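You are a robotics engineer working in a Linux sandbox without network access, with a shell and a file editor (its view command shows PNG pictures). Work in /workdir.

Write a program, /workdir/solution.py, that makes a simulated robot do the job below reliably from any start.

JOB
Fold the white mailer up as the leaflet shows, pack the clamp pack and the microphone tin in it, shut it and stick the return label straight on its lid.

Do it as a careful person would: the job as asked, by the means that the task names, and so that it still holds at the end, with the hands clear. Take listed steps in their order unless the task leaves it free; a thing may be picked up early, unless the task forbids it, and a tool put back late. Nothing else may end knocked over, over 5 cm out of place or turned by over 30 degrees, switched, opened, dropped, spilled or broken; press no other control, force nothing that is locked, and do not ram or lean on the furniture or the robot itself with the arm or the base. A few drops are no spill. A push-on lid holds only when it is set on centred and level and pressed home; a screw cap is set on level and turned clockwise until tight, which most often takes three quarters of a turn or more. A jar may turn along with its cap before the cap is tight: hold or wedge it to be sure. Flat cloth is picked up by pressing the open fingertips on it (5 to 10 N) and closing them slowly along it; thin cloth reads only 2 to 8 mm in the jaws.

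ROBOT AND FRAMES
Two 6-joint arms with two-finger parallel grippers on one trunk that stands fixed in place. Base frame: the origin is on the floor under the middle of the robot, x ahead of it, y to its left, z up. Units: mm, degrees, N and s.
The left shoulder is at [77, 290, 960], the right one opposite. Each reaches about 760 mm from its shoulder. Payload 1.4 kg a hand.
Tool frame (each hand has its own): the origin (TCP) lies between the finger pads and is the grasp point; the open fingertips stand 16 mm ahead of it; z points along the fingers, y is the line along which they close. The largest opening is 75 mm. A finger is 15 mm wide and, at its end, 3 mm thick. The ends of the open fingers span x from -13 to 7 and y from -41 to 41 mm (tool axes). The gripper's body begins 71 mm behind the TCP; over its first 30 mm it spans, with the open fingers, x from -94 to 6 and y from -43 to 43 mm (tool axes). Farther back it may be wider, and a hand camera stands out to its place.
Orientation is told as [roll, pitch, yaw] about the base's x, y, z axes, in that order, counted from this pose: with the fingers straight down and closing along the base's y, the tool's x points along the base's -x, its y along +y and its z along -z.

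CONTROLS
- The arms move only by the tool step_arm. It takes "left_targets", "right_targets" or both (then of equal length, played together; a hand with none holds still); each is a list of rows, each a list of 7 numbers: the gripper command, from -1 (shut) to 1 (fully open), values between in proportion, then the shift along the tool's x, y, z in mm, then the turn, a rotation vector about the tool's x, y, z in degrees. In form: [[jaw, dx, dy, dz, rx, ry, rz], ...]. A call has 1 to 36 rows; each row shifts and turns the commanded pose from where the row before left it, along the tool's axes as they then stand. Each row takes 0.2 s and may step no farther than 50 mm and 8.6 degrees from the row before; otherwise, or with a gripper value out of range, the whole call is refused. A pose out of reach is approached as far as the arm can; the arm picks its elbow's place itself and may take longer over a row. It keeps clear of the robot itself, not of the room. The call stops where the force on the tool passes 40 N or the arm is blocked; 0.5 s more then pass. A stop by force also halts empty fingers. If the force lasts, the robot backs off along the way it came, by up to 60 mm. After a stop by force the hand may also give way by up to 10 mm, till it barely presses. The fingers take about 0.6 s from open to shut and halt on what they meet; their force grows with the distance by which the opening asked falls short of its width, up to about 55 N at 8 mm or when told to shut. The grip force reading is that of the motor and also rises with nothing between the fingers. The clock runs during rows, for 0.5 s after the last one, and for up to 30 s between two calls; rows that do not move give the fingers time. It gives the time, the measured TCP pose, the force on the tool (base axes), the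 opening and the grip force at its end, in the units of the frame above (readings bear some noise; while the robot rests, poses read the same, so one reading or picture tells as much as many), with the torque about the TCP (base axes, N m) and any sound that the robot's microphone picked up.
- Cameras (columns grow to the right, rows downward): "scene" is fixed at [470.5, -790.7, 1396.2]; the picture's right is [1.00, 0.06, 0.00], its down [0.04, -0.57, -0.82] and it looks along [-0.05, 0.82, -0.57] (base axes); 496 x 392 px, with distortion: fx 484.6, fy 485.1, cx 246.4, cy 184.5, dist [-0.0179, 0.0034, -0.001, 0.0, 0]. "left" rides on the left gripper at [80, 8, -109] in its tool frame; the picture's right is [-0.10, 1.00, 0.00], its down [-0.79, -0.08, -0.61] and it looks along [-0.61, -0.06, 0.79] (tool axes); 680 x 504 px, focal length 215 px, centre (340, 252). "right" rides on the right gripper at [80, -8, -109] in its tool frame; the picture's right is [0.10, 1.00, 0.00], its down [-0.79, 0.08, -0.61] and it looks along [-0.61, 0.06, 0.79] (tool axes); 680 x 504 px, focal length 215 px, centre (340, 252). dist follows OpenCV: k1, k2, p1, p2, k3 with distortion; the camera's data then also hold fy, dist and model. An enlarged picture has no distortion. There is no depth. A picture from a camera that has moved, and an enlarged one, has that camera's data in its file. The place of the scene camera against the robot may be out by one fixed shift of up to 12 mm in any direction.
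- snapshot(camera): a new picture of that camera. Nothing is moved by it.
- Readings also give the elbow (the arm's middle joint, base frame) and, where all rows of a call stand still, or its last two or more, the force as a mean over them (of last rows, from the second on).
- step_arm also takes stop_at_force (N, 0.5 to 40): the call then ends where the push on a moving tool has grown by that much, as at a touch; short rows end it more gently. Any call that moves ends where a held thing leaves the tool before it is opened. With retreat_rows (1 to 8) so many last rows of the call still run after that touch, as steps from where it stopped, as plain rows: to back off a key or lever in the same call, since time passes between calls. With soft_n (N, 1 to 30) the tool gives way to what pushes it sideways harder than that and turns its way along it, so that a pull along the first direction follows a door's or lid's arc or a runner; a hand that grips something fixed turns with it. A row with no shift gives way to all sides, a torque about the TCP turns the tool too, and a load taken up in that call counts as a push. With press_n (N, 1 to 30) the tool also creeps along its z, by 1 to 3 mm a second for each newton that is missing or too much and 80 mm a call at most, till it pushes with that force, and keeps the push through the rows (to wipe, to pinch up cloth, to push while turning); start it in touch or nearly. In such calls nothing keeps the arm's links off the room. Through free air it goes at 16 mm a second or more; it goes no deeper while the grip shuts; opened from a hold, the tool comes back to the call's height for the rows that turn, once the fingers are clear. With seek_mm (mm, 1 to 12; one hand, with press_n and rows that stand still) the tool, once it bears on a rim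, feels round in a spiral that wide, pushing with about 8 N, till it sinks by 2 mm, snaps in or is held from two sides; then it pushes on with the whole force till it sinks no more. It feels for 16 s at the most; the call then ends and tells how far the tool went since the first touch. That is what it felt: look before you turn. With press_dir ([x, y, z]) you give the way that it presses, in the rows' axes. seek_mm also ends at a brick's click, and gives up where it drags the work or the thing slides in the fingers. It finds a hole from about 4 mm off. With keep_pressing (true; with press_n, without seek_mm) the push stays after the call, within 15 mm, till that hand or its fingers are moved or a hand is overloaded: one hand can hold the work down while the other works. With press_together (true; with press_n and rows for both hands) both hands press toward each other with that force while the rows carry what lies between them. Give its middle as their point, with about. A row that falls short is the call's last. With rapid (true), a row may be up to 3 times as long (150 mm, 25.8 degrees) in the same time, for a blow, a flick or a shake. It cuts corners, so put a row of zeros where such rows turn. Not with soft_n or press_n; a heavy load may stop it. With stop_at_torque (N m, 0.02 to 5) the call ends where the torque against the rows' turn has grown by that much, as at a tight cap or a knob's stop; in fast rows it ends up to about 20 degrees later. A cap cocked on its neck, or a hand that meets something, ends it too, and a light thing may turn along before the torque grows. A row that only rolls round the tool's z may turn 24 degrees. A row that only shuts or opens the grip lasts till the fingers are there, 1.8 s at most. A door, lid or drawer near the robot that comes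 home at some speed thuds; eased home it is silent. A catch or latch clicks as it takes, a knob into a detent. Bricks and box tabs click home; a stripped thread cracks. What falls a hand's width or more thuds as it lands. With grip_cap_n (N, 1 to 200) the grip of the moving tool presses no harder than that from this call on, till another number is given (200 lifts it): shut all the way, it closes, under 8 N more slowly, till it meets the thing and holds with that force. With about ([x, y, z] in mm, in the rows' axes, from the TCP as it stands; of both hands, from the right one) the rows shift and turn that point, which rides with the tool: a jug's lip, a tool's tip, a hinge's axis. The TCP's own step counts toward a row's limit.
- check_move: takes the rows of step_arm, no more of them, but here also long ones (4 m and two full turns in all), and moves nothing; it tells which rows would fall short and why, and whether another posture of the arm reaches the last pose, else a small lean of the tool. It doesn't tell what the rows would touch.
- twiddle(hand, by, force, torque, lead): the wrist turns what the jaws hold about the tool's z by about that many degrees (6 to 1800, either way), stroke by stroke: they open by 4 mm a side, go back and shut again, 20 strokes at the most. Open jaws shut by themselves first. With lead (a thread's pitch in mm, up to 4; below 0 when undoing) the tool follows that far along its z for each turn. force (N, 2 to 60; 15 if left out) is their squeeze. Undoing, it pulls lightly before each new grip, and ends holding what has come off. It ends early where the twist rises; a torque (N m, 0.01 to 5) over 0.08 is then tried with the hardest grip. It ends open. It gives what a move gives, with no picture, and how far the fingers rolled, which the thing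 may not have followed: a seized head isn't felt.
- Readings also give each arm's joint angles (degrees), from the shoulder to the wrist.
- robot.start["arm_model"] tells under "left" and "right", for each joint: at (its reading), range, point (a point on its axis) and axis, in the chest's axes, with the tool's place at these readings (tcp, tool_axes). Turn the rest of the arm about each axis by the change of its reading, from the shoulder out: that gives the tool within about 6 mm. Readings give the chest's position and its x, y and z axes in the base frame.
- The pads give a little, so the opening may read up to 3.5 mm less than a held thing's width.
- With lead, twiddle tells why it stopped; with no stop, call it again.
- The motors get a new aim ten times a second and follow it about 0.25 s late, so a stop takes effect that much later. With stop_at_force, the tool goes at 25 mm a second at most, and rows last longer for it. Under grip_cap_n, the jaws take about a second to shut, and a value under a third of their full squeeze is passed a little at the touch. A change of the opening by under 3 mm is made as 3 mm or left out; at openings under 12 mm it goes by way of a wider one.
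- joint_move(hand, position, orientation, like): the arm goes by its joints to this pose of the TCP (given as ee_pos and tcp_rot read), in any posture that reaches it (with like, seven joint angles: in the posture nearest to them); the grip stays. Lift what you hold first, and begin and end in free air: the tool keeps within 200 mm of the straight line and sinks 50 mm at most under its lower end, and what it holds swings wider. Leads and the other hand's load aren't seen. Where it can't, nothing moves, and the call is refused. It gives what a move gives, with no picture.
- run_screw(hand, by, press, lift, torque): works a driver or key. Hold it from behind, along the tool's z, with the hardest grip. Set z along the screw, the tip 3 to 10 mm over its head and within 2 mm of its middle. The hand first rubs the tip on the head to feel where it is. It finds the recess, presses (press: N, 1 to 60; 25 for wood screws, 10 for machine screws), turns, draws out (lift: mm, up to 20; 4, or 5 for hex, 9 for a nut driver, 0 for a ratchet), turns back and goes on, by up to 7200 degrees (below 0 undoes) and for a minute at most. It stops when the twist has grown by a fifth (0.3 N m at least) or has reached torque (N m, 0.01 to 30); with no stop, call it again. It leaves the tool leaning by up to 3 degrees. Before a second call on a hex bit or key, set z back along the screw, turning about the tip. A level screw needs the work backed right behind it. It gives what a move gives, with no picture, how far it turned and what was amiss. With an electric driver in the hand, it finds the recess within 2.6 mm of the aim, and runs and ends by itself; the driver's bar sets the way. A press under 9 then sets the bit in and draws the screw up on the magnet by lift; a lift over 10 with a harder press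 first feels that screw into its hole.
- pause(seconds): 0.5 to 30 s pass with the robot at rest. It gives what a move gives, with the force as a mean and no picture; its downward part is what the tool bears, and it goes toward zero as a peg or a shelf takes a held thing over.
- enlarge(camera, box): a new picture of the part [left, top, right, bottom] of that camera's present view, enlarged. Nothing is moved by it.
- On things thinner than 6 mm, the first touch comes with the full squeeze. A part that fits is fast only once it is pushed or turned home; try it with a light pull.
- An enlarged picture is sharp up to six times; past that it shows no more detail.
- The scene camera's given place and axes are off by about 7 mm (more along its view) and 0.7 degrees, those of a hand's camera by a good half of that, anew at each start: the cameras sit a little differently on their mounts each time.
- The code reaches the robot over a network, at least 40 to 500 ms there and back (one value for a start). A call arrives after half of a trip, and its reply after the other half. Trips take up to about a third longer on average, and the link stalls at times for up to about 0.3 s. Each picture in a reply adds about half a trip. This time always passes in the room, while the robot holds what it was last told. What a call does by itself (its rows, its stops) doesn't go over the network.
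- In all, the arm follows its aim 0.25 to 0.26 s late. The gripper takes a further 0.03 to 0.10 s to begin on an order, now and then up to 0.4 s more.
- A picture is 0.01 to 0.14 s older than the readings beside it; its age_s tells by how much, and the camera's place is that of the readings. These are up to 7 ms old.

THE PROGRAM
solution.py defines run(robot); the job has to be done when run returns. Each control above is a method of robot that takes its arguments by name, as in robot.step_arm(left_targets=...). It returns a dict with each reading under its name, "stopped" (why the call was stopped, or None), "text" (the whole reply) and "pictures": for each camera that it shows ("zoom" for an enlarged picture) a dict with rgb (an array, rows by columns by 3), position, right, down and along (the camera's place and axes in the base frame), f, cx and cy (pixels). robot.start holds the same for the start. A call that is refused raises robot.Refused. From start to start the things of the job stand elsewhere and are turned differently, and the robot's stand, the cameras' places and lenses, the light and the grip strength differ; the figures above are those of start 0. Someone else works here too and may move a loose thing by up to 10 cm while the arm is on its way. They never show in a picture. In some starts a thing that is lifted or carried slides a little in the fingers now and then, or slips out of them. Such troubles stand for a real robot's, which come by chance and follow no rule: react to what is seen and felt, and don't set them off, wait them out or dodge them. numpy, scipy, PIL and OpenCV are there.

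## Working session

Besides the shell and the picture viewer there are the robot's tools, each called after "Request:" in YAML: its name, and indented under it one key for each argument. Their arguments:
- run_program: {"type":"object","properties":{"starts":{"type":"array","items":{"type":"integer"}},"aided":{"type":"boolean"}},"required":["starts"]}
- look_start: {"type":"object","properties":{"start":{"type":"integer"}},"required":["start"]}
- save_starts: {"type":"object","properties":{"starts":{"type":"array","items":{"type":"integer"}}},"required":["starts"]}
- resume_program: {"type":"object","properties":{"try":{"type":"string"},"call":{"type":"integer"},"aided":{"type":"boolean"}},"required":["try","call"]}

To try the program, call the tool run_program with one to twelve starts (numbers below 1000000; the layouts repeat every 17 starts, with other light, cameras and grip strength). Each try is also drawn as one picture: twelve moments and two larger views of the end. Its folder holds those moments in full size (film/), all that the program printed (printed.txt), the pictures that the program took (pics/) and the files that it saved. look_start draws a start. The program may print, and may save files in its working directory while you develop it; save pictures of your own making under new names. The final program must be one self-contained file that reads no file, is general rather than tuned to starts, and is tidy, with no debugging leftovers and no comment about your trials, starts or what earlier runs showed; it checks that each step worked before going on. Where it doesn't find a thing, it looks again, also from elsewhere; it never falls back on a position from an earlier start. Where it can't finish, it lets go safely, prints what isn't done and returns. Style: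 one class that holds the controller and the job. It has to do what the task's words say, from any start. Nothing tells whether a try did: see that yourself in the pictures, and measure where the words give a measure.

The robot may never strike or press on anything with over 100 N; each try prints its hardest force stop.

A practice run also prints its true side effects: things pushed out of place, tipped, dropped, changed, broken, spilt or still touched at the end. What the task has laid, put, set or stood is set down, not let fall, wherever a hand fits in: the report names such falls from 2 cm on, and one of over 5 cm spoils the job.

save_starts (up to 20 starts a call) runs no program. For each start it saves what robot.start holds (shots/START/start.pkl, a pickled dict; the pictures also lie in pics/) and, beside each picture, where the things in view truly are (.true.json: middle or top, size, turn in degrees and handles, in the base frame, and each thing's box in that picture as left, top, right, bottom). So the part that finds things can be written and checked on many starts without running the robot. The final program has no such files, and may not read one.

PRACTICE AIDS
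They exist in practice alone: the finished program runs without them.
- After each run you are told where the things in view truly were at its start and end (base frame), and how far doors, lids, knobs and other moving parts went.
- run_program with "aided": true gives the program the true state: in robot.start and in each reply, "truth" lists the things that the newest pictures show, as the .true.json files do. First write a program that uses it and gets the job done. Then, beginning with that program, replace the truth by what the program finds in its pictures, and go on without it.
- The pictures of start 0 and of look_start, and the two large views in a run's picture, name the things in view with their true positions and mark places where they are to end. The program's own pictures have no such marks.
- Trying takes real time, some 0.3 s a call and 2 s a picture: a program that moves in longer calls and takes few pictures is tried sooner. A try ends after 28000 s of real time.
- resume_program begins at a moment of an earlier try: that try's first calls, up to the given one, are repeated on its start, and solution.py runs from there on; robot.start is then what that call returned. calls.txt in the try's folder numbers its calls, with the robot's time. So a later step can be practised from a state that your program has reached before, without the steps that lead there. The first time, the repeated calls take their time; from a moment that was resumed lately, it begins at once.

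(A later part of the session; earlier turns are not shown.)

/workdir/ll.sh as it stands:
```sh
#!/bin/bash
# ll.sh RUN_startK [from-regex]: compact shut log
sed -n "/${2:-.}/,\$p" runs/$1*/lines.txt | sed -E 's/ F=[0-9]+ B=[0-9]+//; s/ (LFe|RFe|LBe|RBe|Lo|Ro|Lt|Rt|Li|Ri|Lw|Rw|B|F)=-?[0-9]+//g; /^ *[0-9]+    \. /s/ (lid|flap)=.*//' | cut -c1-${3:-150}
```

```bash
cd /workdir && cat dev/fit.py dev/things.py; sed -n 214,232p dev/core.py
```

```text
    # ---------------------------------------------------------------- the mailer as it is folded

    def hangs_on(self, panel, other):
        return panel is not None and (panel == other or self.hangs_on(PANELS[panel][0], other))

    def frame(self, panel, angles):
        """The turn and shift that take a panel of the flat blank to its place at these crease angles."""
        parent, crease, out, _ = PANELS[panel]
        if parent is None:
            return np.eye(3), np.zeros(3)
        R, t = self.frame(parent, angles)
        M, c = turn(*(angles.get(panel, 0) * np.cross(np.r_[out, 0], UP))), np.r_[crease, CARD / 2]
        return R @ M, t + R @ (c - M @ c)

    def blank_edges(self):
        """Points on the panels' edges: place, outward normal, panel, and the panel whose crease it is (0 for a cut edge)."""
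        rows = []
        for k, (name, panel) in enumerate(PANELS.items()):
            for p, n in zip(*self.rim_points(np.array(panel[3]), 5)):
                creases = [j for j, (other, (parent, at, out, _)) in enumerate(PANELS.items())
                           if name in (other, parent) and abs(n @ out) > 0.9 and abs((p - at) @ out) < 2]
                rows.append((np.r_[p, CARD / 2], np.r_[n, 0], k, creases[0] if creases else 0))
        return [np.array(column) for column in zip(*rows)]

    def frames(self, angles):
        """The turns and shifts that take the panels of the flat blank to their places in the room."""
        turns, shifts = zip(*[self.frame(panel, angles) for panel in PANELS])
        return self.box_R @ np.array(turns), np.array(shifts) @ self.box_R.T + self.box_p

    def corners(self, angles):
        """The corners of each panel in the room."""
        return [np.c_[panel[3], np.zeros(len(panel[3]))] @ R.T + t for panel, R, t in zip(PANELS.values(), *self.frames(angles))]

    def edges(self, picture, angles):
        """The edges of the faces that a picture should show: places, directions across them, weights and panels."""
        flat, normal, panel, crease = self.rim
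        turns, shifts = self.frames(angles)
        bend = np.radians([angles[name] for name in PANELS])[crease]
        P, out = np.einsum('nij,nj->ni', turns[panel], flat) + shifts[panel], np.einsum('nij,nj->ni', turns[panel], normal)
        face, ray = turns[panel, :, 2], P - picture['p']
        ray /= np.linalg.norm(ray, axis=1)[:, None]
        shown = ((crease == 0) | (np.abs(bend) > 0.5)) & (ray @ picture['R'][:, 2] > 0.2)
        for k, (M, t, (_, _, _, outline)) in enumerate(zip(turns, shifts, PANELS.values())):
            eye, Q = (picture['p'] - t) @ M - CARD / 2 * UP, (P - 2 * out - t) @ M - CARD / 2 * UP
            pierced = Q[:, :2] + (eye[:2] - Q[:, :2]) * (Q[:, 2:] / (Q[:, 2:] - eye[2]))
            sides = (np.roll(outline, -1, 0) - outline) @ [[0, -1], [1, 0]]
            shown &= ~((Q[:, 2] * np.sign(eye[2]) < -0.3) & (pierced @ sides.T < (sides * outline).sum(1)).all(1))
        toward = -np.sign((face * ray).sum(1))[:, None] * CARD / 2
        P = P + toward * (face - out * np.tan(np.clip(bend, -1.6, 1.6) / 2)[:, None])
        across = np.cross(np.cross(face, out), ray)
        weight = np.linalg.norm(across, axis=1) + 1e-9
        across *= (np.sign((across * out).sum(1)) / weight)[:, None]
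        weight *= np.minimum(np.abs((face * ray).sum(1)) / 0.3, 1)
        return P[shown], across[shown], weight[shown], panel[shown]

    def contrast(self, picture, P, across, reach):
        """How much each edge point looks like an edge of card at each offset across it, and whether it is in sight."""
        offsets = np.arange(-reach - 1.5, reach + 1.51, 0.5)
        strip = self.sample(picture['tones'], self.project(picture, P[:, None] + offsets[:, None] * across[:, None]))
        level, card, dark = np.moveaxis(np.nan_to_num(strip), 2, 0)
        step = np.abs(np.nan_to_num(strip[:, 1:-5, 0] - strip[:, 5:-1, 0]))
        middle = len(offsets) // 2
        sight = np.isfinite(strip[:, middle, 0]) * (1 - dark[:, middle - 4])
        return offsets[3:-3], step / (step + 0.15) * card[:, :-6] * (1 - dark[:, 6:]), sight

    def agreement(self, pictures, angles, ignored=()):
        """The sum of the evidence for the edges that the pictures should show, and the number of those."""
        total = count = 0
        for picture in pictures:
            P, across, weight, panel = self.edges(picture, angles)
            if len(P):
                _, edge, sight = self.contrast(picture, P, across, 1.5)
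                weight = weight * sight * ~np.isin(panel, ignored)
                total, count = total + weight @ (edge.max(1) - 0.35), count + weight.sum()
        return total, count

    def cover(self, pictures, angles, ignored=()):
        """How much more card than wood the pictures show where the panels should be, in the units of the edges' evidence."""
        total, corners = 0, [c for k, c in enumerate(self.corners(angles)) if k not in ignored]
        for picture in pictures:
            _, card, dark = np.moveaxis(picture['tones'][2::4, 2::4], 2, 0)
            shape = np.zeros(card.shape, np.uint8)
            for outline in corners:
                cv2.fillPoly(shape, [np.int32(np.clip(self.project(picture, outline) / 4, -1e4, 1e4))], 1)
            total += (shape * (2 * card + dark - 1)).sum() * (4 * np.linalg.norm(picture['p'] - self.box_p) / picture['f']) ** 2 / 600
        return total

    def refine(self, pictures, reaches, loose, ignored):
        """Fit the mailer's place and creases, and the cameras' poses within their play, to the edges in the pictures."""
        names = list(PANELS)
        doubt = np.r_[30, 30, 15, [20 if name in loose else 3 for name in names], ([2.5] * 3 + [0.6] * 3) * len(pictures)]
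        moved = np.zeros(len(doubt))
        for reach in reaches:
            turns, shifts = self.frames(self.angle)
            rows, misses, weights = [np.zeros((0, len(doubt)))], [[]], [[]]
            for i, picture in enumerate(pictures):
                P, across, weight, panel = self.edges(picture, self.angle)
                if not len(P):
                    continue
                offsets, edge, _ = self.contrast(picture, P, across, reach)
                peak = (edge >= np.roll(edge, 1, 1)) & (edge >= np.roll(edge, -1, 1)) & (np.abs(offsets) < reach)
                edge = edge * peak * np.exp(-0.5 * (offsets / reach) ** 2)
                J = np.zeros((len(P), len(doubt)))
                J[:, :2], J[:, 2] = across[:, :2], np.radians(np.cross(P - self.box_p, across)[:, 2])
                for k, (_, crease, out, _) in enumerate(PANELS.values()):
                    moment = np.cross(P - turns[k] @ np.r_[crease, CARD / 2] - shifts[k], across)
                    J[:, 3 + k] = np.radians(moment @ turns[k] @ np.cross(np.r_[out, 0], UP)) * self.carries[k, panel]
                J[:, 3 + len(names) + 6 * i:][:, :6] = -np.c_[across, np.radians(np.cross(P - picture['p'], across))]
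                rows.append(J)
                misses.append(offsets[edge.argmax(1)])
                weights.append(weight * np.maximum(edge.max(1) - 0.2, 0) * ~np.isin(panel, ignored))
            J, miss, weight, step = np.vstack(rows), np.concatenate(misses), np.concatenate(weights), 0 * moved
            for scale in (reach, reach / 2, reach / 4, reach / 4):
                w = weight / (1 + ((miss - J @ step) / scale) ** 2) / max(1, reach / 2) ** 2
                step = np.linalg.solve(J.T @ (J * w[:, None]) + np.diag(doubt ** -2), J.T @ (w * miss) - moved / doubt ** 2)
            moved += step
            self.box_p, self.box_R = self.box_p + np.r_[step[:2], 0], turn(z=step[2]) @ self.box_R
            self.angle = {name: self.angle[name] + d for name, d in zip(names, step[3:])}
            for picture, d in zip(pictures, step[3 + len(names):].reshape(-1, 6)):
                picture['p'], picture['R'] = picture['p'] + d[:3], turn(*d[3:]) @ picture['R']

    def beyond(self, panels):
        """The numbers of these panels and of all that hang on them."""
        return np.flatnonzero(self.carries[[list(PANELS).index(panel) for panel in panels]].any(0))

    def likeliest(self, pictures, angles, panels, play):
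        """The sets of angles that agree best with the pictures when these panels are turned by up to `play`, with their scores."""
        panel, *rest = panels
        tried = [{**angles, panel: a} for a in range(-60 if 'ear' in panel else -15, 160 if panel == 'flap' else 109, 3)
                 if abs(a - angles[panel]) <= play]
        ignored = self.beyond(rest)
        scores = np.array([self.agreement(pictures, trial, ignored)[0] + self.cover(pictures, trial, ignored) for trial in tried])
        peaks = [k for k in np.argsort(-scores) if scores[k] == scores[max(k - 4, 0):k + 5].max()]
        if not rest:
            return [(scores[k], tried[k]) for k in peaks[:2]]
        found = [self.likeliest(pictures, tried[k], rest, play)[0] for k in peaks[:3 if self.hangs_on(rest[0], panel) else 1]]
        return sorted(found, key=itemgetter(0), reverse=True)

    def fit(self, pictures, doubtful, play, box_p, box_R, coarse=(20, 14, 10, 6, 4, 3)):
        """Fit the mailer's place and the doubtful panels to the pictures, from this pose; returns the agreement and the outcome."""
        known, outcomes = (self.box_p, self.box_R, self.angle), []
        pictures, self.box_p, self.box_R = [dict(picture) for picture in pictures], box_p, box_R
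        self.refine(pictures, coarse, (), self.beyond(doubtful))
        place = self.box_p, self.box_R
        for _, self.angle in self.likeliest(pictures, self.angle, doubtful, play) if doubtful else [(0, self.angle)]:
            views, (self.box_p, self.box_R) = [dict(picture) for picture in pictures], place
            for reaches in ((5, 3, 2, 2), (12, 8, 5, 3, 2, 2))[:1 + bool(doubtful)]:
                self.refine(views, reaches, doubtful, ())
                total, count = self.agreement(views, self.angle)
                angles = {**known[2], **{panel: self.angle[panel] for panel in ('front', 'back', *doubtful)}}
                outcomes.append((total + self.cover(views, self.angle), total / max(count, 30), self.box_p, self.box_R, angles))
        self.box_p, self.box_R, self.angle = known
        return max(outcomes, key=itemgetter(0))[1:]

    def search(self, pictures, doubtful):
        """Poses all round the mailer's last one that put its edges between card and wood, the best first."""
        shifts = np.stack(np.meshgrid(np.arange(-130, 131, 10), np.arange(-130, 131, 10), 0), -1).reshape(-1, 1, 3)
        views = [(picture, np.float32(self.tones(picture)[2]), *self.edges(picture, self.angle)) for picture in pictures]
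        found = []
        for yaw in range(-48, 49, 6):
            score = np.zeros(len(shifts))
            for (picture, wood, P, across, weight, panel), (offset, worth) in product(views, ((-6, -2), (6, 1))):
                if len(P):
                    places = (P + offset * across - self.box_p) @ turn(z=yaw).T + self.box_p + shifts
                    seen = np.nan_to_num(self.sample(wood, self.project(picture, places)), nan=0.5)
                    score += worth * seen @ (weight * ~np.isin(panel, self.beyond(doubtful)))
            found.append((score.max(), self.box_p + shifts[score.argmax(), 0], turn(z=yaw) @ self.box_R))
        return [pose[1:] for pose in sorted(found, key=lambda pose: -pose[0])[:4]]

    def look_at(self, hand, points, margin):
        """A picture that is enlarged to these points and a margin round them, as far as they are in view."""
        view = dict(self.lens[hand])
        view['p'], view['R'] = self.camera(hand)
        size = view['size']
        uv = np.clip(self.project(view, np.vstack([points + margin * way for way in np.r_[np.eye(3), -np.eye(3)]])), 0, size)
        half = size / 2 * np.clip((np.ptp(uv, axis=0) / size).max(), 0.2, 1)
        middle = np.clip((uv.min(0) + uv.max(0)) / 2, half, size - half)
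        return self.look(hand, np.r_[middle - half, middle + half])

    def view(self, hand, margin=20.0):
        """A picture of the mailer, with its brightness and how much each pixel looks like card and like a gripper."""
        picture = self.look_at(hand, np.vstack(self.corners(self.angle)), margin)
        rgb = self.tones(picture)[0]
        cool, bright = np.clip(((rgb[..., 2] + 0.02) / (rgb[..., 0] + 0.02) - 0.55) / 0.2, 0, 1), np.clip((rgb[..., 0] - 0.2) / 0.08, 0, 1)
        picture['tones'] = np.dstack([np.log(rgb[..., 2] + 0.1), cool * bright, cv2.erode(cool * (1 - bright), np.ones((5, 5)))])
        return picture

    def see(self, pictures, *doubtful, play=180):
        """Take the mailer's place and the angles of the doubtful panels from these views, or else from wider ones."""
        start = doubtful, play, self.box_p, self.box_R
        best = self.fit(pictures, *start)
        if len(pictures) == 1 or best[0] < 0.3:
            best = max(best, self.fit(pictures, *start, coarse=()), key=itemgetter(0))
        if best[0] < 0.2:
            self.log('   poor fit %.2f' % best[0])
            wide = [self.view(h, 150) for h in HANDS if any(picture['camera'] == h for picture in pictures)]
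            other = max((self.fit(wide, doubtful, play, *pose) for pose in self.search(wide, doubtful)), key=itemgetter(0))
            best = other if other[0] > best[0] + 0.05 else best
        self.quality = best[0]  # dev
        if best[0] < 0.06:
            raise RuntimeError('the mailer does not look as it should')
        self.box_p, self.box_R, self.angle = best[1:]

    def confirm(self, *hands):
        """Make sure, just before the mailer is touched, that it still lies where it was seen."""
        p, R = self.box_p, self.box_R
        self.see([self.view(h) for h in hands])
        if np.linalg.norm(self.box_p - p) > 10 or abs(turn_of(R.T @ self.box_R)[2]) > 5:
            raise RuntimeError('the mailer has been moved')

    # ---------------------------------------------------------------- the things and the label

    def match(self, picture, name, origin, extent, cell, yaws, axes=np.eye(3)):
        """Find a thing's outline on a plane, within `extent` of its origin; returns the score, the middle and the turn."""
        outline, tint = THINGS[name]
        size = int((np.linalg.norm(outline, axis=1).max() + 10) / cell)
        steps = cell * np.arange(-size - extent // cell, size + extent // cell + 1)
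        grid = origin + steps[:, None, None] * axes[:, 0] + steps[:, None] * axes[:, 1]
        rgb = self.sample(self.tones(picture)[0], self.project(picture, grid))

        def directions(image):
            along, across = np.gradient(cv2.GaussianBlur(image, (0, 0), 0.8), axis=(0, 1))
            return (along + 1j * across) ** 2

        slope = np.nan_to_num(directions(np.log(rgb + 0.1)))
        slope = slope.sum(2) / (np.abs(slope).sum(2) + 0.003)
        features = np.nan_to_num(np.dstack([slope.real, slope.imag, np.clip(rgb @ tint, 0, 1)])).astype(np.float32)
        best = (-1.0, origin, 0.0)
        for yaw in yaws:
            inside = self.stencil(outline @ turn(z=yaw)[:2, :2].T / cell, size)
            around = cv2.dilate(inside, np.ones((2 * int(4 / cell) + 1,) * 2)) - inside
            rim = directions(inside) / np.abs(directions(inside)).sum()
            pattern = np.dstack([rim.real, rim.imag, inside / inside.sum() - 0.7 * around / around.sum()]).astype(np.float32)
            scores = cv2.matchTemplate(features, pattern, cv2.TM_CCORR) / 2
            if scores.max() > best[0]:
                best = scores.max(), grid[size:, size:][np.unravel_index(scores.argmax(), scores.shape)], yaw
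        return best

    def find(self, hand, name, top):
        """Look for a thing from above, from one place after another; returns the middle of its top, its turn and the picture."""
        for x, y, lean in ((400, 310, 20), (490, 310, 32), (310, 330, 8), (430, 420, 22), (420, 235, 26)):
            self.go(hand, (np.array([x, SIDE[hand] * y, top + 135]), turn(y=-lean) @ DOWN), jaw=0, rest=1)
            picture = self.look(hand)
            score, p, yaw = self.match(picture, name, np.array([440, SIDE[hand] * 260, top]), 290, 2, range(0, 180, 4))
            self.log('   find', name, '%.2f' % score, p, yaw)
            if score > 0.58:
                return p, yaw, picture
        raise RuntimeError('the %s is not to be seen' % name)

    def find_thing(self, hand, name):
        """The middle of a thing's top, which is lower where it lies on the bare table than on the tray, and its turn."""
        p, yaw, picture = self.find(hand, name, THING_TOP)
        around = p - 17 * UP + 45 * np.array([[turn(z=a)[:, 0] for a in range(0, 360, 15)]])
        wood = np.nan_to_num(self.sample(np.float32(self.tones(picture)[2]), self.project(picture, around)))
        return p - TRAY * (wood.mean() > 0.7) * UP, yaw

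    def refind(self, hand, name, p, yaw):
        """The place of a thing, and by how much its turn was misjudged, from a hand that is about to take it."""
        score, near, turned = self.match(self.look_at(hand, p, 75), name, p, 20, 1, yaw + np.arange(-10, 11))
        self.log('   refind', '%.2f' % score, near - p, turned - yaw)
        if score < 0.36 or np.linalg.norm(near - p) > 15:
            raise RuntimeError('the %s has been moved' % name)
        return near, turned - yaw

    def find_label(self, hand):
        """The middle of the label and its turn, counted along it toward the feeder, which is cooler in colour than the table."""
        p, yaw, picture = self.find(hand, 'return label', LABEL_TOP)
        patch = np.stack(np.meshgrid(np.linspace(65, 95, 5), np.linspace(-40, 40, 9), 0), -1)[:, :, 0]

        def warmth(angle):
            red, _, blue = self.sample(self.tones(picture)[0], self.project(picture, p + patch @ turn(z=angle).T)).T
            return np.nan_to_num((red - blue) / (red + blue + 0.05), nan=0.12).mean()

        self.log('   warmth', warmth(yaw), warmth(yaw - 180))
        return p, min((yaw, yaw - 180), key=warmth)

    def is_packed(self, name, pictures):
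        score, p, _ = max((self.match(picture, name, self.at(0, 0, 20), 60, 1.5, range(0, 180, 6)) for picture in pictures),
                          key=lambda found: found[0])
        self.log('   packed', name, '%.2f' % score, self.local(p))
        return score > 0.42 and (np.abs(self.local(p)[:2]) < (35, 60)).all()
    @staticmethod
    def full(pose):
        load = pose[2] if len(pose) > 2 else []
        return np.array(pose[0], float), pose[1], np.r_[load, np.zeros(6 - len(load))]

    def rows(self, aims, longest=1):
        """The rows that take the hands' commands through a list of aims, and for each row the aim that it leads to."""
        rows, index, command = {h: [] for h in aims[0]}, [], dict(self.command)
        for k, aim in enumerate(aims):
            steps = {h: (p - command[h][0], turn_of(command[h][1].T @ R)) for h, (p, R, _) in aim.items()}
            parts = 1 + int(max(max(np.linalg.norm(d) / 48, np.linalg.norm(w) / 8.5) for d, w in steps.values()) / longest)
            for h, (d, w) in steps.items():
                for i in range(parts):
                    R = command[h][1] @ turn(*(w * i / parts))
                    row = np.r_[np.clip(aim[h][2] / 37.5 - 1, -1, 1), R.T @ d / parts, w / parts]
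                    rows[h].append([round(float(x), 5) for x in row])
                command[h] = aim[h][:2]
            index += [k] * parts
        return rows, index
```

```bash
cd /workdir && cat dev/e51.py; cat tmp/t4.py; cat tmp/off.py; cat dry.py; cat sumr.py; cat ed.py
```

```text
def trial(s,lean=0.25,press=28,cap=13,share=0.2,push=2,mid=None,tilt=10,v=-45,inward=1,swing=8.3):
    hand='right'; edge,out,camera=A(-109,v,0),A(-1,0,0),A(0,-1,0); axis=np.cross(out,UP)
    def on_toe(R, place, angle, force):
        lever = turn(*(angle * axis)) @ (out * OPEN / 2)
        return s.pose(place - lever, s.turned(R, angle * axis), force, lever)
    def on_heel(R, angle, width, press, share=0.9):
        lever = turn(*(angle * axis)) @ (-out * width / 2)
        return s.pose(edge - width * out + CARD * UP - lever, s.turned(R, angle * axis), -press * UP, share * lever)
    R=s.facing(-lean*camera-UP,camera); start=edge+7*out
    s.go(hand,on_toe(R,start+40*UP,0,0*UP),jaw=OPEN,rest=1,grip_cap_n=200); s.see([s.view(hand)]); x0=s.box_p[0]
    down=s.touch(hand,*on_toe(R,start,-8,-4*UP))+[on_toe(R,edge-push*out,a,-f*UP-inward*out) for a,f in ((-8,4),(-3,6))]
    s.go(hand,down[0],rest=1); s.settle(hand,*down[0],within=1.5,tries=2)
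    s.go(hand,*down[1:],on_heel(R,-2.3,OPEN,press,share),step=5)
    s.say('   down',hand)
    s.go(hand,jaw=0,rest=2,grip_cap_n=cap)
    s.say('   pinch %.0fN'%s.state[hand+'_grasp_force'],hand)
    if mid:
        s.go(hand,on_heel(R,-2.3,s.width(hand),press,mid),rest=2); s.say('   mid %.0fN'%s.state[hand+'_grasp_force'],hand)
    width=s.width(hand)
    if width<55: raise RuntimeError('no pinch')
    s.go(hand,*[on_heel(R,a,width,press) for a in (4,tilt)],swing=swing,rest=1)
    s.say('TILT x%.0f %.0fN'%(x0,s.state[hand+'_grasp_force']),hand)
    s.go(hand,on_heel(R,0,width,12)); s.go(hand,on_heel(R,0,width,2),jaw=min(75,s.width(hand)+8),rest=2,grip_cap_n=200); s.go(hand,on_toe(R,start+40*UP,0,0*UP))
def experiment(s):
    Dev.off_body=lambda s,h,p:p
    for kw in (dict(),dict(mid=0.7),dict(cap=16),dict(share=0.5),dict(lean=0.35,press=22,cap=11),dict(push=0),dict(share=-0.1)):
        s.log(kw)
        try: trial(s,**kw)
        except RuntimeError as e: s.log('trouble',e); s.let_go('right')
        s.see([s.view('right')])
        if not 308<s.box_p[0]<325: s.locate_blank(); s.steer(A(314,-14,740),7); s.locate_blank()
exec(open('/workdir/tmp/off.py').read())
import os
seen={}
for d in sorted(glob.glob('/workdir/runs/09[37]*')+glob.glob('/workdir/runs/101*')+glob.glob('/workdir/runs/08[34]*'))[::-1]:
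    k=int(d.split('start')[-1])%17
    if k in seen: continue
    S=pickle.load(open(d+'/snap.pkl','rb')); ks=[c for c in sorted(S) if S[c][1]]
    if not ks: continue
    s=Dev.__new__(Dev); s.restore(S[ks[0]]); o='%2d %s from %.0f,%.0f,%.0f:'%(k,os.path.basename(d),*s.box_p[:2],turn_of(s.box_R)[2])
    for yaw in (0,12,22,-12,-22):
        t=s.place_for(378,-8,yaw=yaw); rim=s.rim_points(OUTLINE)[0]@turn(z=yaw)[:2,:2].T+t[:2]; o+='  %d: %.0f,%.0f c%.0f'%(yaw,*t[:2],s.room_at(rim).min())
    seen[k]=o
for k in sorted(seen): print(seen[k])
# offline helpers for logs since 081
import sys,glob
exec(''.join(open('/workdir/dev/'+f).read() for f in ('core.py','see.py','fit.py','things.py','fold.py','job.py','devtools.py'))+'\nMARK=""\n')
def load(run):
    P,white,SE,MA=pickle.load(open('/workdir/runs/'+run+'/log.pkl','rb')); s=MailerJob.__new__(MailerJob); s.white=white; s.rim=s.blank_edges()
    s.carries=np.array([[s.hangs_on(b,a) for b in PANELS] for a in PANELS]); s.log=print; return s,P,SE,MA
def pic(s,p):
    d=dict(p['pic']); d['rgb']=np.ascontiguousarray(cv2.imdecode(d['jpg'],1)[...,::-1]); s.look_at=lambda *a:d; s.angle=dict(p['ang']); s.box_p,s.box_R=p['box']; return s.view(d['camera'])
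def draw(s,p):
    im=(255*(p['rgb'][...,::-1]/255.)**0.8).astype(np.uint8).copy(); P,ac,w,k=s.edges(p,s.angle)
    if len(P):
        _,e,sight=s.contrast(p,P,ac,1.5)
        for uv,m,v in zip(s.project(p,P),e.max(1),sight):
            if abs(uv).max()<3000: cv2.circle(im,tuple(np.int32((uv-0.5)*8)),12,(255,0,0) if v<0.5 else (0,220,0) if m>0.35 else (0,0,255),-1,cv2.LINE_AA,3)
    return im
def sheet(ims,cols=3,w=520):
    ims=[cv2.resize(i,(w,int(w*.75)),interpolation=cv2.INTER_AREA) for i in ims]
    while len(ims)%cols: ims.append(0*ims[0])
    cv2.imwrite('/workdir/tmp/a.jpg',np.vstack([np.hstack(ims[k:k+cols]) for k in range(0,len(ims),cols)]))
def truth(P,idx):
    T={}
    for i in idx: T.update({plain(t['name']):t for t in P[i]['truth'] or []})
    g=P[idx[0]]; d,t=g['gauge']; m=T.get('white mailer')
    return T,(None if m is None else (turn(z=d)@np.array(m['centre'])+t, m['yaw']+90+d))
# dry.py layout[,layout] [lim] [exp.py]: run the job on a perfect fake robot, report clearances per call
import sys,types,traceback
exec(open('/workdir/dev/plan.py').read())
src=''.join(open('/workdir/dev/'+f).read() for f in ('core.py','see.py','fit.py','things.py','fold.py','job.py','devtools.py'))+'\nMARK=""\n'+open(sys.argv[3] if len(sys.argv)>3 else '/workdir/dev/all.py').read()
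G={}; exec(src,G); ROOMS=pickle.load(open('/workdir/tmp/rooms.pkl','rb'))
def short(a): return {v:a[k] for k,v in G['SHORT'].items()}
class Dry(G['MailerJob']):
    lim=float(sys.argv[2]) if len(sys.argv)>2 else 4
    def __init__(d,k):
        d.q={}; d.ncall=0; d.out={}; d.k=k
        super().__init__(Rb); d.state=dict(d.state); d.room,d.T,d.box_p,d.box_R=ROOMS[k]; d.obst=[]
        t=d.T['return label']; M=turn(z=(t['yaw']+180)%180-90); d.lab=(A(*t['centre']),M); d.obst.append(('feeder',d.lab[0]+M@A(41,0,-38),M,A(60,59,37.5)))
        a,b=[A(*d.T[n]['centre']) for n in ('clamp pack','microphone tin')]; M=turn(z=np.degrees(np.arctan2(*(a-b)[1::-1])))
        d.obst+=[('tray',(a+b)/2-A(0,0,8),M,A(100,55,4)),('pack',a,M,A(22,28,8.5)),('tin',b,M,A(23,23,8.5))]
        for h in HANDS: d.goal[h]=d.full(d.park(h)); d.q[h]=ik(h,*d.park(h))[0]
        d.cur={h:(*d.tip(h),0) for h in HANDS}
    def joints(d,h): return d.q[h] if h in d.q else super().joints(h)
    def tip(d,h): return d.goal[h][:2] if hasattr(d,'goal') else super().tip(h)
    def body(d,P,r): return min((boxd([P[:,0]-165,np.abs(P[:,2]-875)-15,np.abs(P[:,1])-420])-r)[:-16].min(),(boxd([np.hypot(P[:,0]-60,np.abs(P[:,1])-300)-55,np.abs(P[:,2]-950)-70])-r)[:-22].min())
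    def hindrance(d,h,poses):
        T=d.track(h,poses,40,8); q=d.joints(h)
        for p,R,j in T or []:
            q=d.solve(h,p,R,q)[0]
            if d.body(*hand_pts(s,h,p+R@TIP,R,j,q)[:2])<8: return 'body'
        return 'out of reach' if T is None else ''
    def move(d,left=None,right=None,jaw=None,step=30.,swing=7.,rest=0,**o):
        st=[f for f in traceback.extract_stack()[1:-1] if f.name not in('go','achieve','settle','attempt')]; where=' '.join(f.name for f in st[-2:])+f':{st[-1].lineno}'
        d.ncall+=1; d.jaw.update(jaw or {}); paths={h:d.off_body(h,p) for h,p in zip(HANDS,(left,right)) if p}; T={h:d.track(h,p,step,swing) for h,p in paths.items()}; w={}
        for h in T:
            if T[h] is None: w[h[0]+'UNREACH']=-[k for k in range(len(paths[h])) if d.track(h,paths[h][:k+1],step,swing) is None][0]; T[h]=[]; d.q[h]=ik(h,*paths[h][-1][:2])[0]
        s.box_p,s.box_R=d.box_p,d.box_R; n=max([len(t) for t in T.values()]+[0])
        X=card(short(d.angle)); names=np.concatenate([[n]*len(x) for n,x in X.items()]); Xw=np.concatenate(list(X.values()))
        for k in range(n):
            for h in T:
                if T[h]:
                    p,R,j=T[h][min(k,len(T[h])-1)]; d.q[h]=d.solve(h,p,R,d.joints(h))[0]; d.cur[h]=(p+R@TIP,R,j)
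            for h in T if (n-1-k)%2==0 else []:
                o_=G['OTHER'][h]; P,r,dep=hand_pts(s,h,*d.cur[h],d.joints(h)); f,b,_=hand_sdf(s,o_,*d.goal[o_][:2],d.jaw[o_],d.joints(o_),P) if o_ not in T else hand_sdf(s,o_,*d.cur[o_],d.joints(o_),P)
                c=[('arm',(np.minimum(f,b)-r).min()-(0 if 'label' in where or 'lid' in where else 18)),('board',d.body(P,r)-4),('joint',d.margin(h,d.joints(h))+1)]
                c+=[(nm,(boxd((np.abs((P-c0)@M)-hs).T)-r).min()) for nm,c0,M,hs in d.obst if not any(x in where for x in ('pick','take_label','put_in','set_down'))]
                if st[-1].name in ('aside','back_up','guide','lift','over_flap','stick_label','take_label','show_label','pick','find') or 'back=' in (st[-1].line or ''):
                    f,b,_=hand_sdf(s,h,*d.cur[h],d.joints(h),Xw); c.append((':'+names[np.minimum(f+4,b).argmin()],np.minimum(f+4,b).min()))
                for nm,v in c: w[h[0]+nm]=min(w.get(h[0]+nm,999),v)
        for h in paths:
            d.goal[h]=d.full(paths[h][-1]); d.jaw[h]=d.cur[h][2]; d.cur[h]=(*d.goal[h][:2],d.jaw[h])
        for h in HANDS: d.state[h+'_grip_width']=getattr(d,'w',51)
        for k,v in w.items():
            if v<d.lim: OUT.setdefault((where,k),{}).setdefault(d.k,[]).append(v)
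    def say(d,*a):
        if 'trouble' in a[0] or 'STOP' in a[0]: print(d.k,a[0])
        if a[0]=='squeezed': d.clicks+=1
    def log(d,*a):
        if 'dodge' in a[0] or 'target' in a[0]: print(d.k,traceback.extract_stack()[-6].name,*a)
    def see(d,*a,**k):
        if 'flap' in a: d.angle['flap']=max(d.angle['flap'],45)
    def view(d,*a): return {}
    def look(d,*a): return {}
    look_at=look
    def calibrate(d):
        for h in HANDS: d.go(h,d.park(h))
    locate_blank=calibrate
    def steer(d,target,press): super().steer(target,press); d.box_p,d.box_R=target,np.eye(3)
    def match(d,pic,n,origin,*a):
        if len(a)>3: return 1,origin,0
        t=d.T[n]; return 1,A(*t['centre'][:2],origin[2]),(t['yaw'] if n!='return label' else (t['yaw']+180)%180-90)
    def refind(d,h,n,p,yaw):
        d.w=48 if 'tin' in n else 40 if abs((d.goal[h][1][:,1]@turn(z=yaw)[:,0]))<0.5 else 56; print(d.k,'grip 56') if d.w==56 and 'pack' in n else 0; return p,0
    def is_packed(d,*a): return True
    def find_label(d,h): return d.find(h,'return label',815.5)[:2]
    def label_on_lid(d): d.inspect('lid'); return 0
OUT={}
for k in (range(17) if sys.argv[1]=='all' else eval('['+sys.argv[1]+']')):
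    d=Dry(k)
    try: G['experiment'](d)
    except Exception as e: print(k,'ERR',e,[f'{f.name}:{f.lineno}' for f in traceback.extract_tb(e.__traceback__)][-4:])
for (where,k),v in OUT.items(): print(where,k,' '.join(f'{n}:{min(x):.0f}' for n,x in v.items()) if len(v)<7 else f'x{len(v)} {min(map(min,v.values())):.0f}..{max(map(min,v.values())):.0f}')
import sys,glob,re
# sumr.py RUN : one compact report per start
for d in sorted(glob.glob('/workdir/runs/'+sys.argv[1]+'*'),key=lambda d:int(d.split('start')[-1])):
    try: L=open(d+'/lines.txt').read().split('\n')
    except Exception as e: print(d,'no log'); continue
    k=int(d.split('start')[-1]); out=[]; seq=[]; q=[]
    for l in L:
        m=re.match(r'\s*(\d+) > ([a-z ]+)@',l)
        if m: seq.append(''.join(w[0] for w in m.group(2).split()).upper() if ' ' in m.group(2).strip() else m.group(2).strip()); continue
        m=re.search(r'(\d+)   see q([\d.]+) moved (\d+) err (-?\d+),(-?\d+),(-?\d+)(.*)',l)
        if m:
            q.append(float(m.group(2))); bad=[x for x in re.findall(r'(\w+)=(-?\d+)/(-?\d+)',m.group(7)) if abs(int(x[1])-int(x[2]))>8]
            if max(abs(int(m.group(4))),abs(int(m.group(5))))>5 or abs(int(m.group(6)))>3 or bad: out.append(l.strip()[:110])
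        elif re.search('trouble|STOP|ERR|thud|crack',l): out.append(re.sub(r' [LR]\(.*','',l.strip()).replace('out of reach, approached as far as the arm can','short').replace('; the commanded pose is now the measured one','')[:170])
        elif re.search('on lid|packed|held|dodge',l) and '!' not in l: out.append(l.strip()[:90])
    print(f'== {k} (layout {k%17})',' '.join(seq),'| minq %.2f'%min(q or [0]),'| last call',([re.match(r'\s*(\d+) ',l).group(1) for l in L if re.match(r'\s*(\d+) ',l)] or ['?'])[-1])
    for o in out: print('   ',o)
def sub(f,a,b,n=1):
    f='/workdir/'+f; s=open(f).read(); assert s.count(a)==n,(f,a,s.count(a)); open(f,'w').write(s.replace(a,b))
def fn(f,name,new):
    """replace a method"""
    import re
    f='/workdir/'+f; s=open(f).read(); a=s.index('    def %s('%name)
    m=re.search(r'\n\n(    def |    @|    # ---)',s[a:]); b=a+m.start()+1 if m else len(s)
    open(f,'w').write(s[:a]+new.lstrip('\n')+s[b:])
```

```bash
cd /workdir && python3 tmp/t4.py; ls runs | tail -15
```

```text
 0 084_start136 from 430,-12,-32:  0: 378,-8 c-10  12: 378,-8 c-6  22: 378,-8 c-10  -12: 378,-8 c-20  -22: 393,-26 c-12
 1 084_start137 from 380,-3,-42:  0: 378,-8 c12  12: 378,-8 c15  22: 378,-8 c15  -12: 378,-8 c18  -22: 378,-8 c30
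 2 093_start138 from 443,66,50:  0: 369,4 c24  12: 375,19 c21  22: 375,16 c9  -12: 378,1 c21  -22: 375,16 c6
 3 101_start173 from 439,-76,16:  0: 378,-8 c6  12: 381,-23 c12  22: 372,-41 c-12  -12: 378,-8 c-9  -22: 366,-8 c-21
 4 101_start174 from 422,-48,-22:  0: 378,-8 c-12  12: 378,-8 c-3  22: 384,-17 c-6  -12: 378,-8 c-22  -22: 384,16 c-27
 5 084_start141 from 483,-80,-3:  0: 378,-8 c-9  12: 378,-26 c-9  22: 387,-50 c-15  -12: 375,-11 c-22  -22: 393,-62 c-6
 6 101_start176 from 454,-19,36:  0: 378,-20 c27  12: 378,-17 c24  22: 378,-8 c24  -12: 378,-17 c24  -22: 378,-8 c15
 7 101_start177 from 372,56,-29:  0: 378,-8 c18  12: 378,-8 c19  22: 378,-8 c15  -12: 378,-8 c9  -22: 378,-8 c-4
 8 084_start144 from 295,11,5:  0: 378,-35 c15  12: 378,-8 c13  22: 378,-8 c13  -12: 378,-32 c21  -22: 381,-23 c12
 9 097_start145 from 409,-76,54:  0: 378,-8 c39  12: 378,-8 c25  22: 378,-8 c15  -12: 378,-8 c26  -22: 378,-8 c22
10 101_start180 from 249,95,-15:  0: 333,-20 c21  12: 366,-11 c18  22: 375,-32 c12  -12: 342,-32 c18  -22: 363,-38 c21
11 097_start147 from 316,-14,8:  0: 375,-8 c9  12: 375,-8 c9  22: 375,-8 c12  -12: 378,-8 c9  -22: 378,-8 c18
12 097_start165 from 378,19,36:  0: 378,-8 c30  12: 378,-8 c18  22: 378,-8 c6  -12: 378,-8 c17  -22: 372,4 c-6
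13 093_start149 from 368,-56,-41:  0: 357,-8 c12  12: 357,-8 c12  22: 366,-8 c12  -12: 357,1 c12  -22: 360,1 c12
14 101_start184 from 463,-23,-20:  0: 378,-11 c-3  12: 378,-8 c6  22: 390,-11 c6  -12: 378,-11 c-15  -22: 390,-14 c-13
15 101_start185 from 325,-58,2:  0: 372,-23 c25  12: 381,-17 c25  22: 387,-47 c24  -12: 354,-41 c24  -22: 366,-56 c25
16 101_start186 from 262,6,24:  0: 315,-14 c9  12: 315,-14 c9  22: 321,-23 c6  -12: 318,-14 c6  -22: 333,-20 c4
100_start166
100_start168
100_start169
101_start173
101_start174
101_start176
101_start177
101_start180
101_start184
101_start185
101_start186
102_start186
103_start186
104_start186
105_start186
```

```bash
cd /workdir && ls runs/101_start186 runs/101_start180; ./ll.sh 101_start180 '' 200 | head -60
```

```text
runs/101_start180:
calls.txt
film
film.png
hist.pkl
lines.txt
log.pkl
pics
printed.txt
snap.pkl
solution.py

runs/101_start186:
calls.txt
film
film.png
hist.pkl
lines.txt
log.pkl
pics
printed.txt
snap.pkl
solution.py
blank 0.66298836 [237.  99. 740.] -14.999999999999998
calibrated on 16 views to [1.6 1.7 1.8 2.3] [ 0.5 -1.   0.4  0.3  0.3  0.1  5.9  0.  -9.  -0.1  0.2 -0.  -1.8 -0.2  0.6  2.2 -1.3  4.5  1.5 -0.3  4.8  0.1 -0.   0.5]
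gauge -0.4 [-0.1 -0.7]
target [333. -20. 740.] from [248.9  95.3 740. ] -15.38074769583374
 68   see q0.44 moved 2 err 2,1,-0 
   dodge left 3
 72 steered L(32,22,3) d(-7,0,-2) r(-0,1,-0) F(-2,3,7) w0 R(189,-203,-2) d(13,4,3) r(1,-2,0) F(-4,0,4) w0  |box 54,-80,2 y5 t0
 74 steered L(32,19,3) d(-13,4,-2) r(1,2,-0) F(2,4,6) w0 R(195,-205,-2) d(19,10,3) r(2,-3,0) F(-6,-1,5) w0  |box 55,-83,1 y5 t0
blank 0.8704932 [270.   3. 740.] -12.000000000000002
 84   see q0.51 moved 4 err 4,1,1 
target [333. -20. 740.] from [273.6   1.  740. ] -10.944603325501845
100 trouble in steer: a pose is out of reach L(-82,317,242) d(-3,1,3) r(0,-0,0) F(-1,-1,-1) w0 R(40,-330,243) d(0,1,2) r(0,-1,-0) F(2,1,-1) w0  |box 4,1,2 y1 t0
blank 0.86971986 [270.   3. 740.] -12.000000000000002
109   see q0.51 moved 4 err 4,1,1 
target [333. -20. 740.] from [273.7   1.2 740. ] -10.929971761229213
125 trouble in steer: a pose is out of reach L(-83,317,243) d(-2,1,2) r(0,-0,0) F(1,-1,-1) w0 R(40,-331,244) d(-0,1,1) r(0,-0,-0) F(1,0,-0) w0  |box 4,1,2 y1 t0
blank 0.8686948 [270.   3. 740.] -12.000000000000002
134   see q0.51 moved 4 err 3,1,1 
target [333. -20. 740.] from [273.8   1.1 740. ] -10.907453576351092
150 trouble in steer: a pose is out of reach L(-83,317,243) d(-2,1,2) r(0,-0,0) F(1,-0,0) w0 R(39,-330,244) d(-0,0,1) r(0,-0,-0) F(1,-1,-1) w0  |box 3,1,2 y1 t0
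blank 0.8697475 [270.   3. 740.] -12.000000000000002
159   see q0.51 moved 4 err 3,1,1 
target [333. -20. 740.] from [274.1   1.1 740. ] -10.90747069154458
175 trouble in steer: a pose is out of reach L(-84,317,244) d(-2,2,1) r(0,-0,0) F(2,1,1) w0 R(39,-330,244) d(-0,0,1) r(0,-0,-0) F(1,-0,-1) w0  |box 3,1,2 y1 t0
blank 0.87480104 [270.   3. 740.] -12.000000000000002
184   see q0.51 moved 4 err 3,1,1 
target [333. -20. 740.] from [273.8   1.  740. ] -10.915731513112627
200 trouble in steer: a pose is out of reach L(-85,317,244) d(-1,2,1) r(0,-0,0) F(-0,-0,-0) w0 R(39,-330,245) d(-0,0,0) r(0,-0,-0) F(-1,1,-2) w0  |box 3,1,2 y1 t0
blank 0.86967325 [270.   3. 740.] -12.000000000000002
209   see q0.51 moved 4 err 3,1,1 
209 STOPPED the blank cannot be brought to the working place  |box 3,1,2 y1 t0
```

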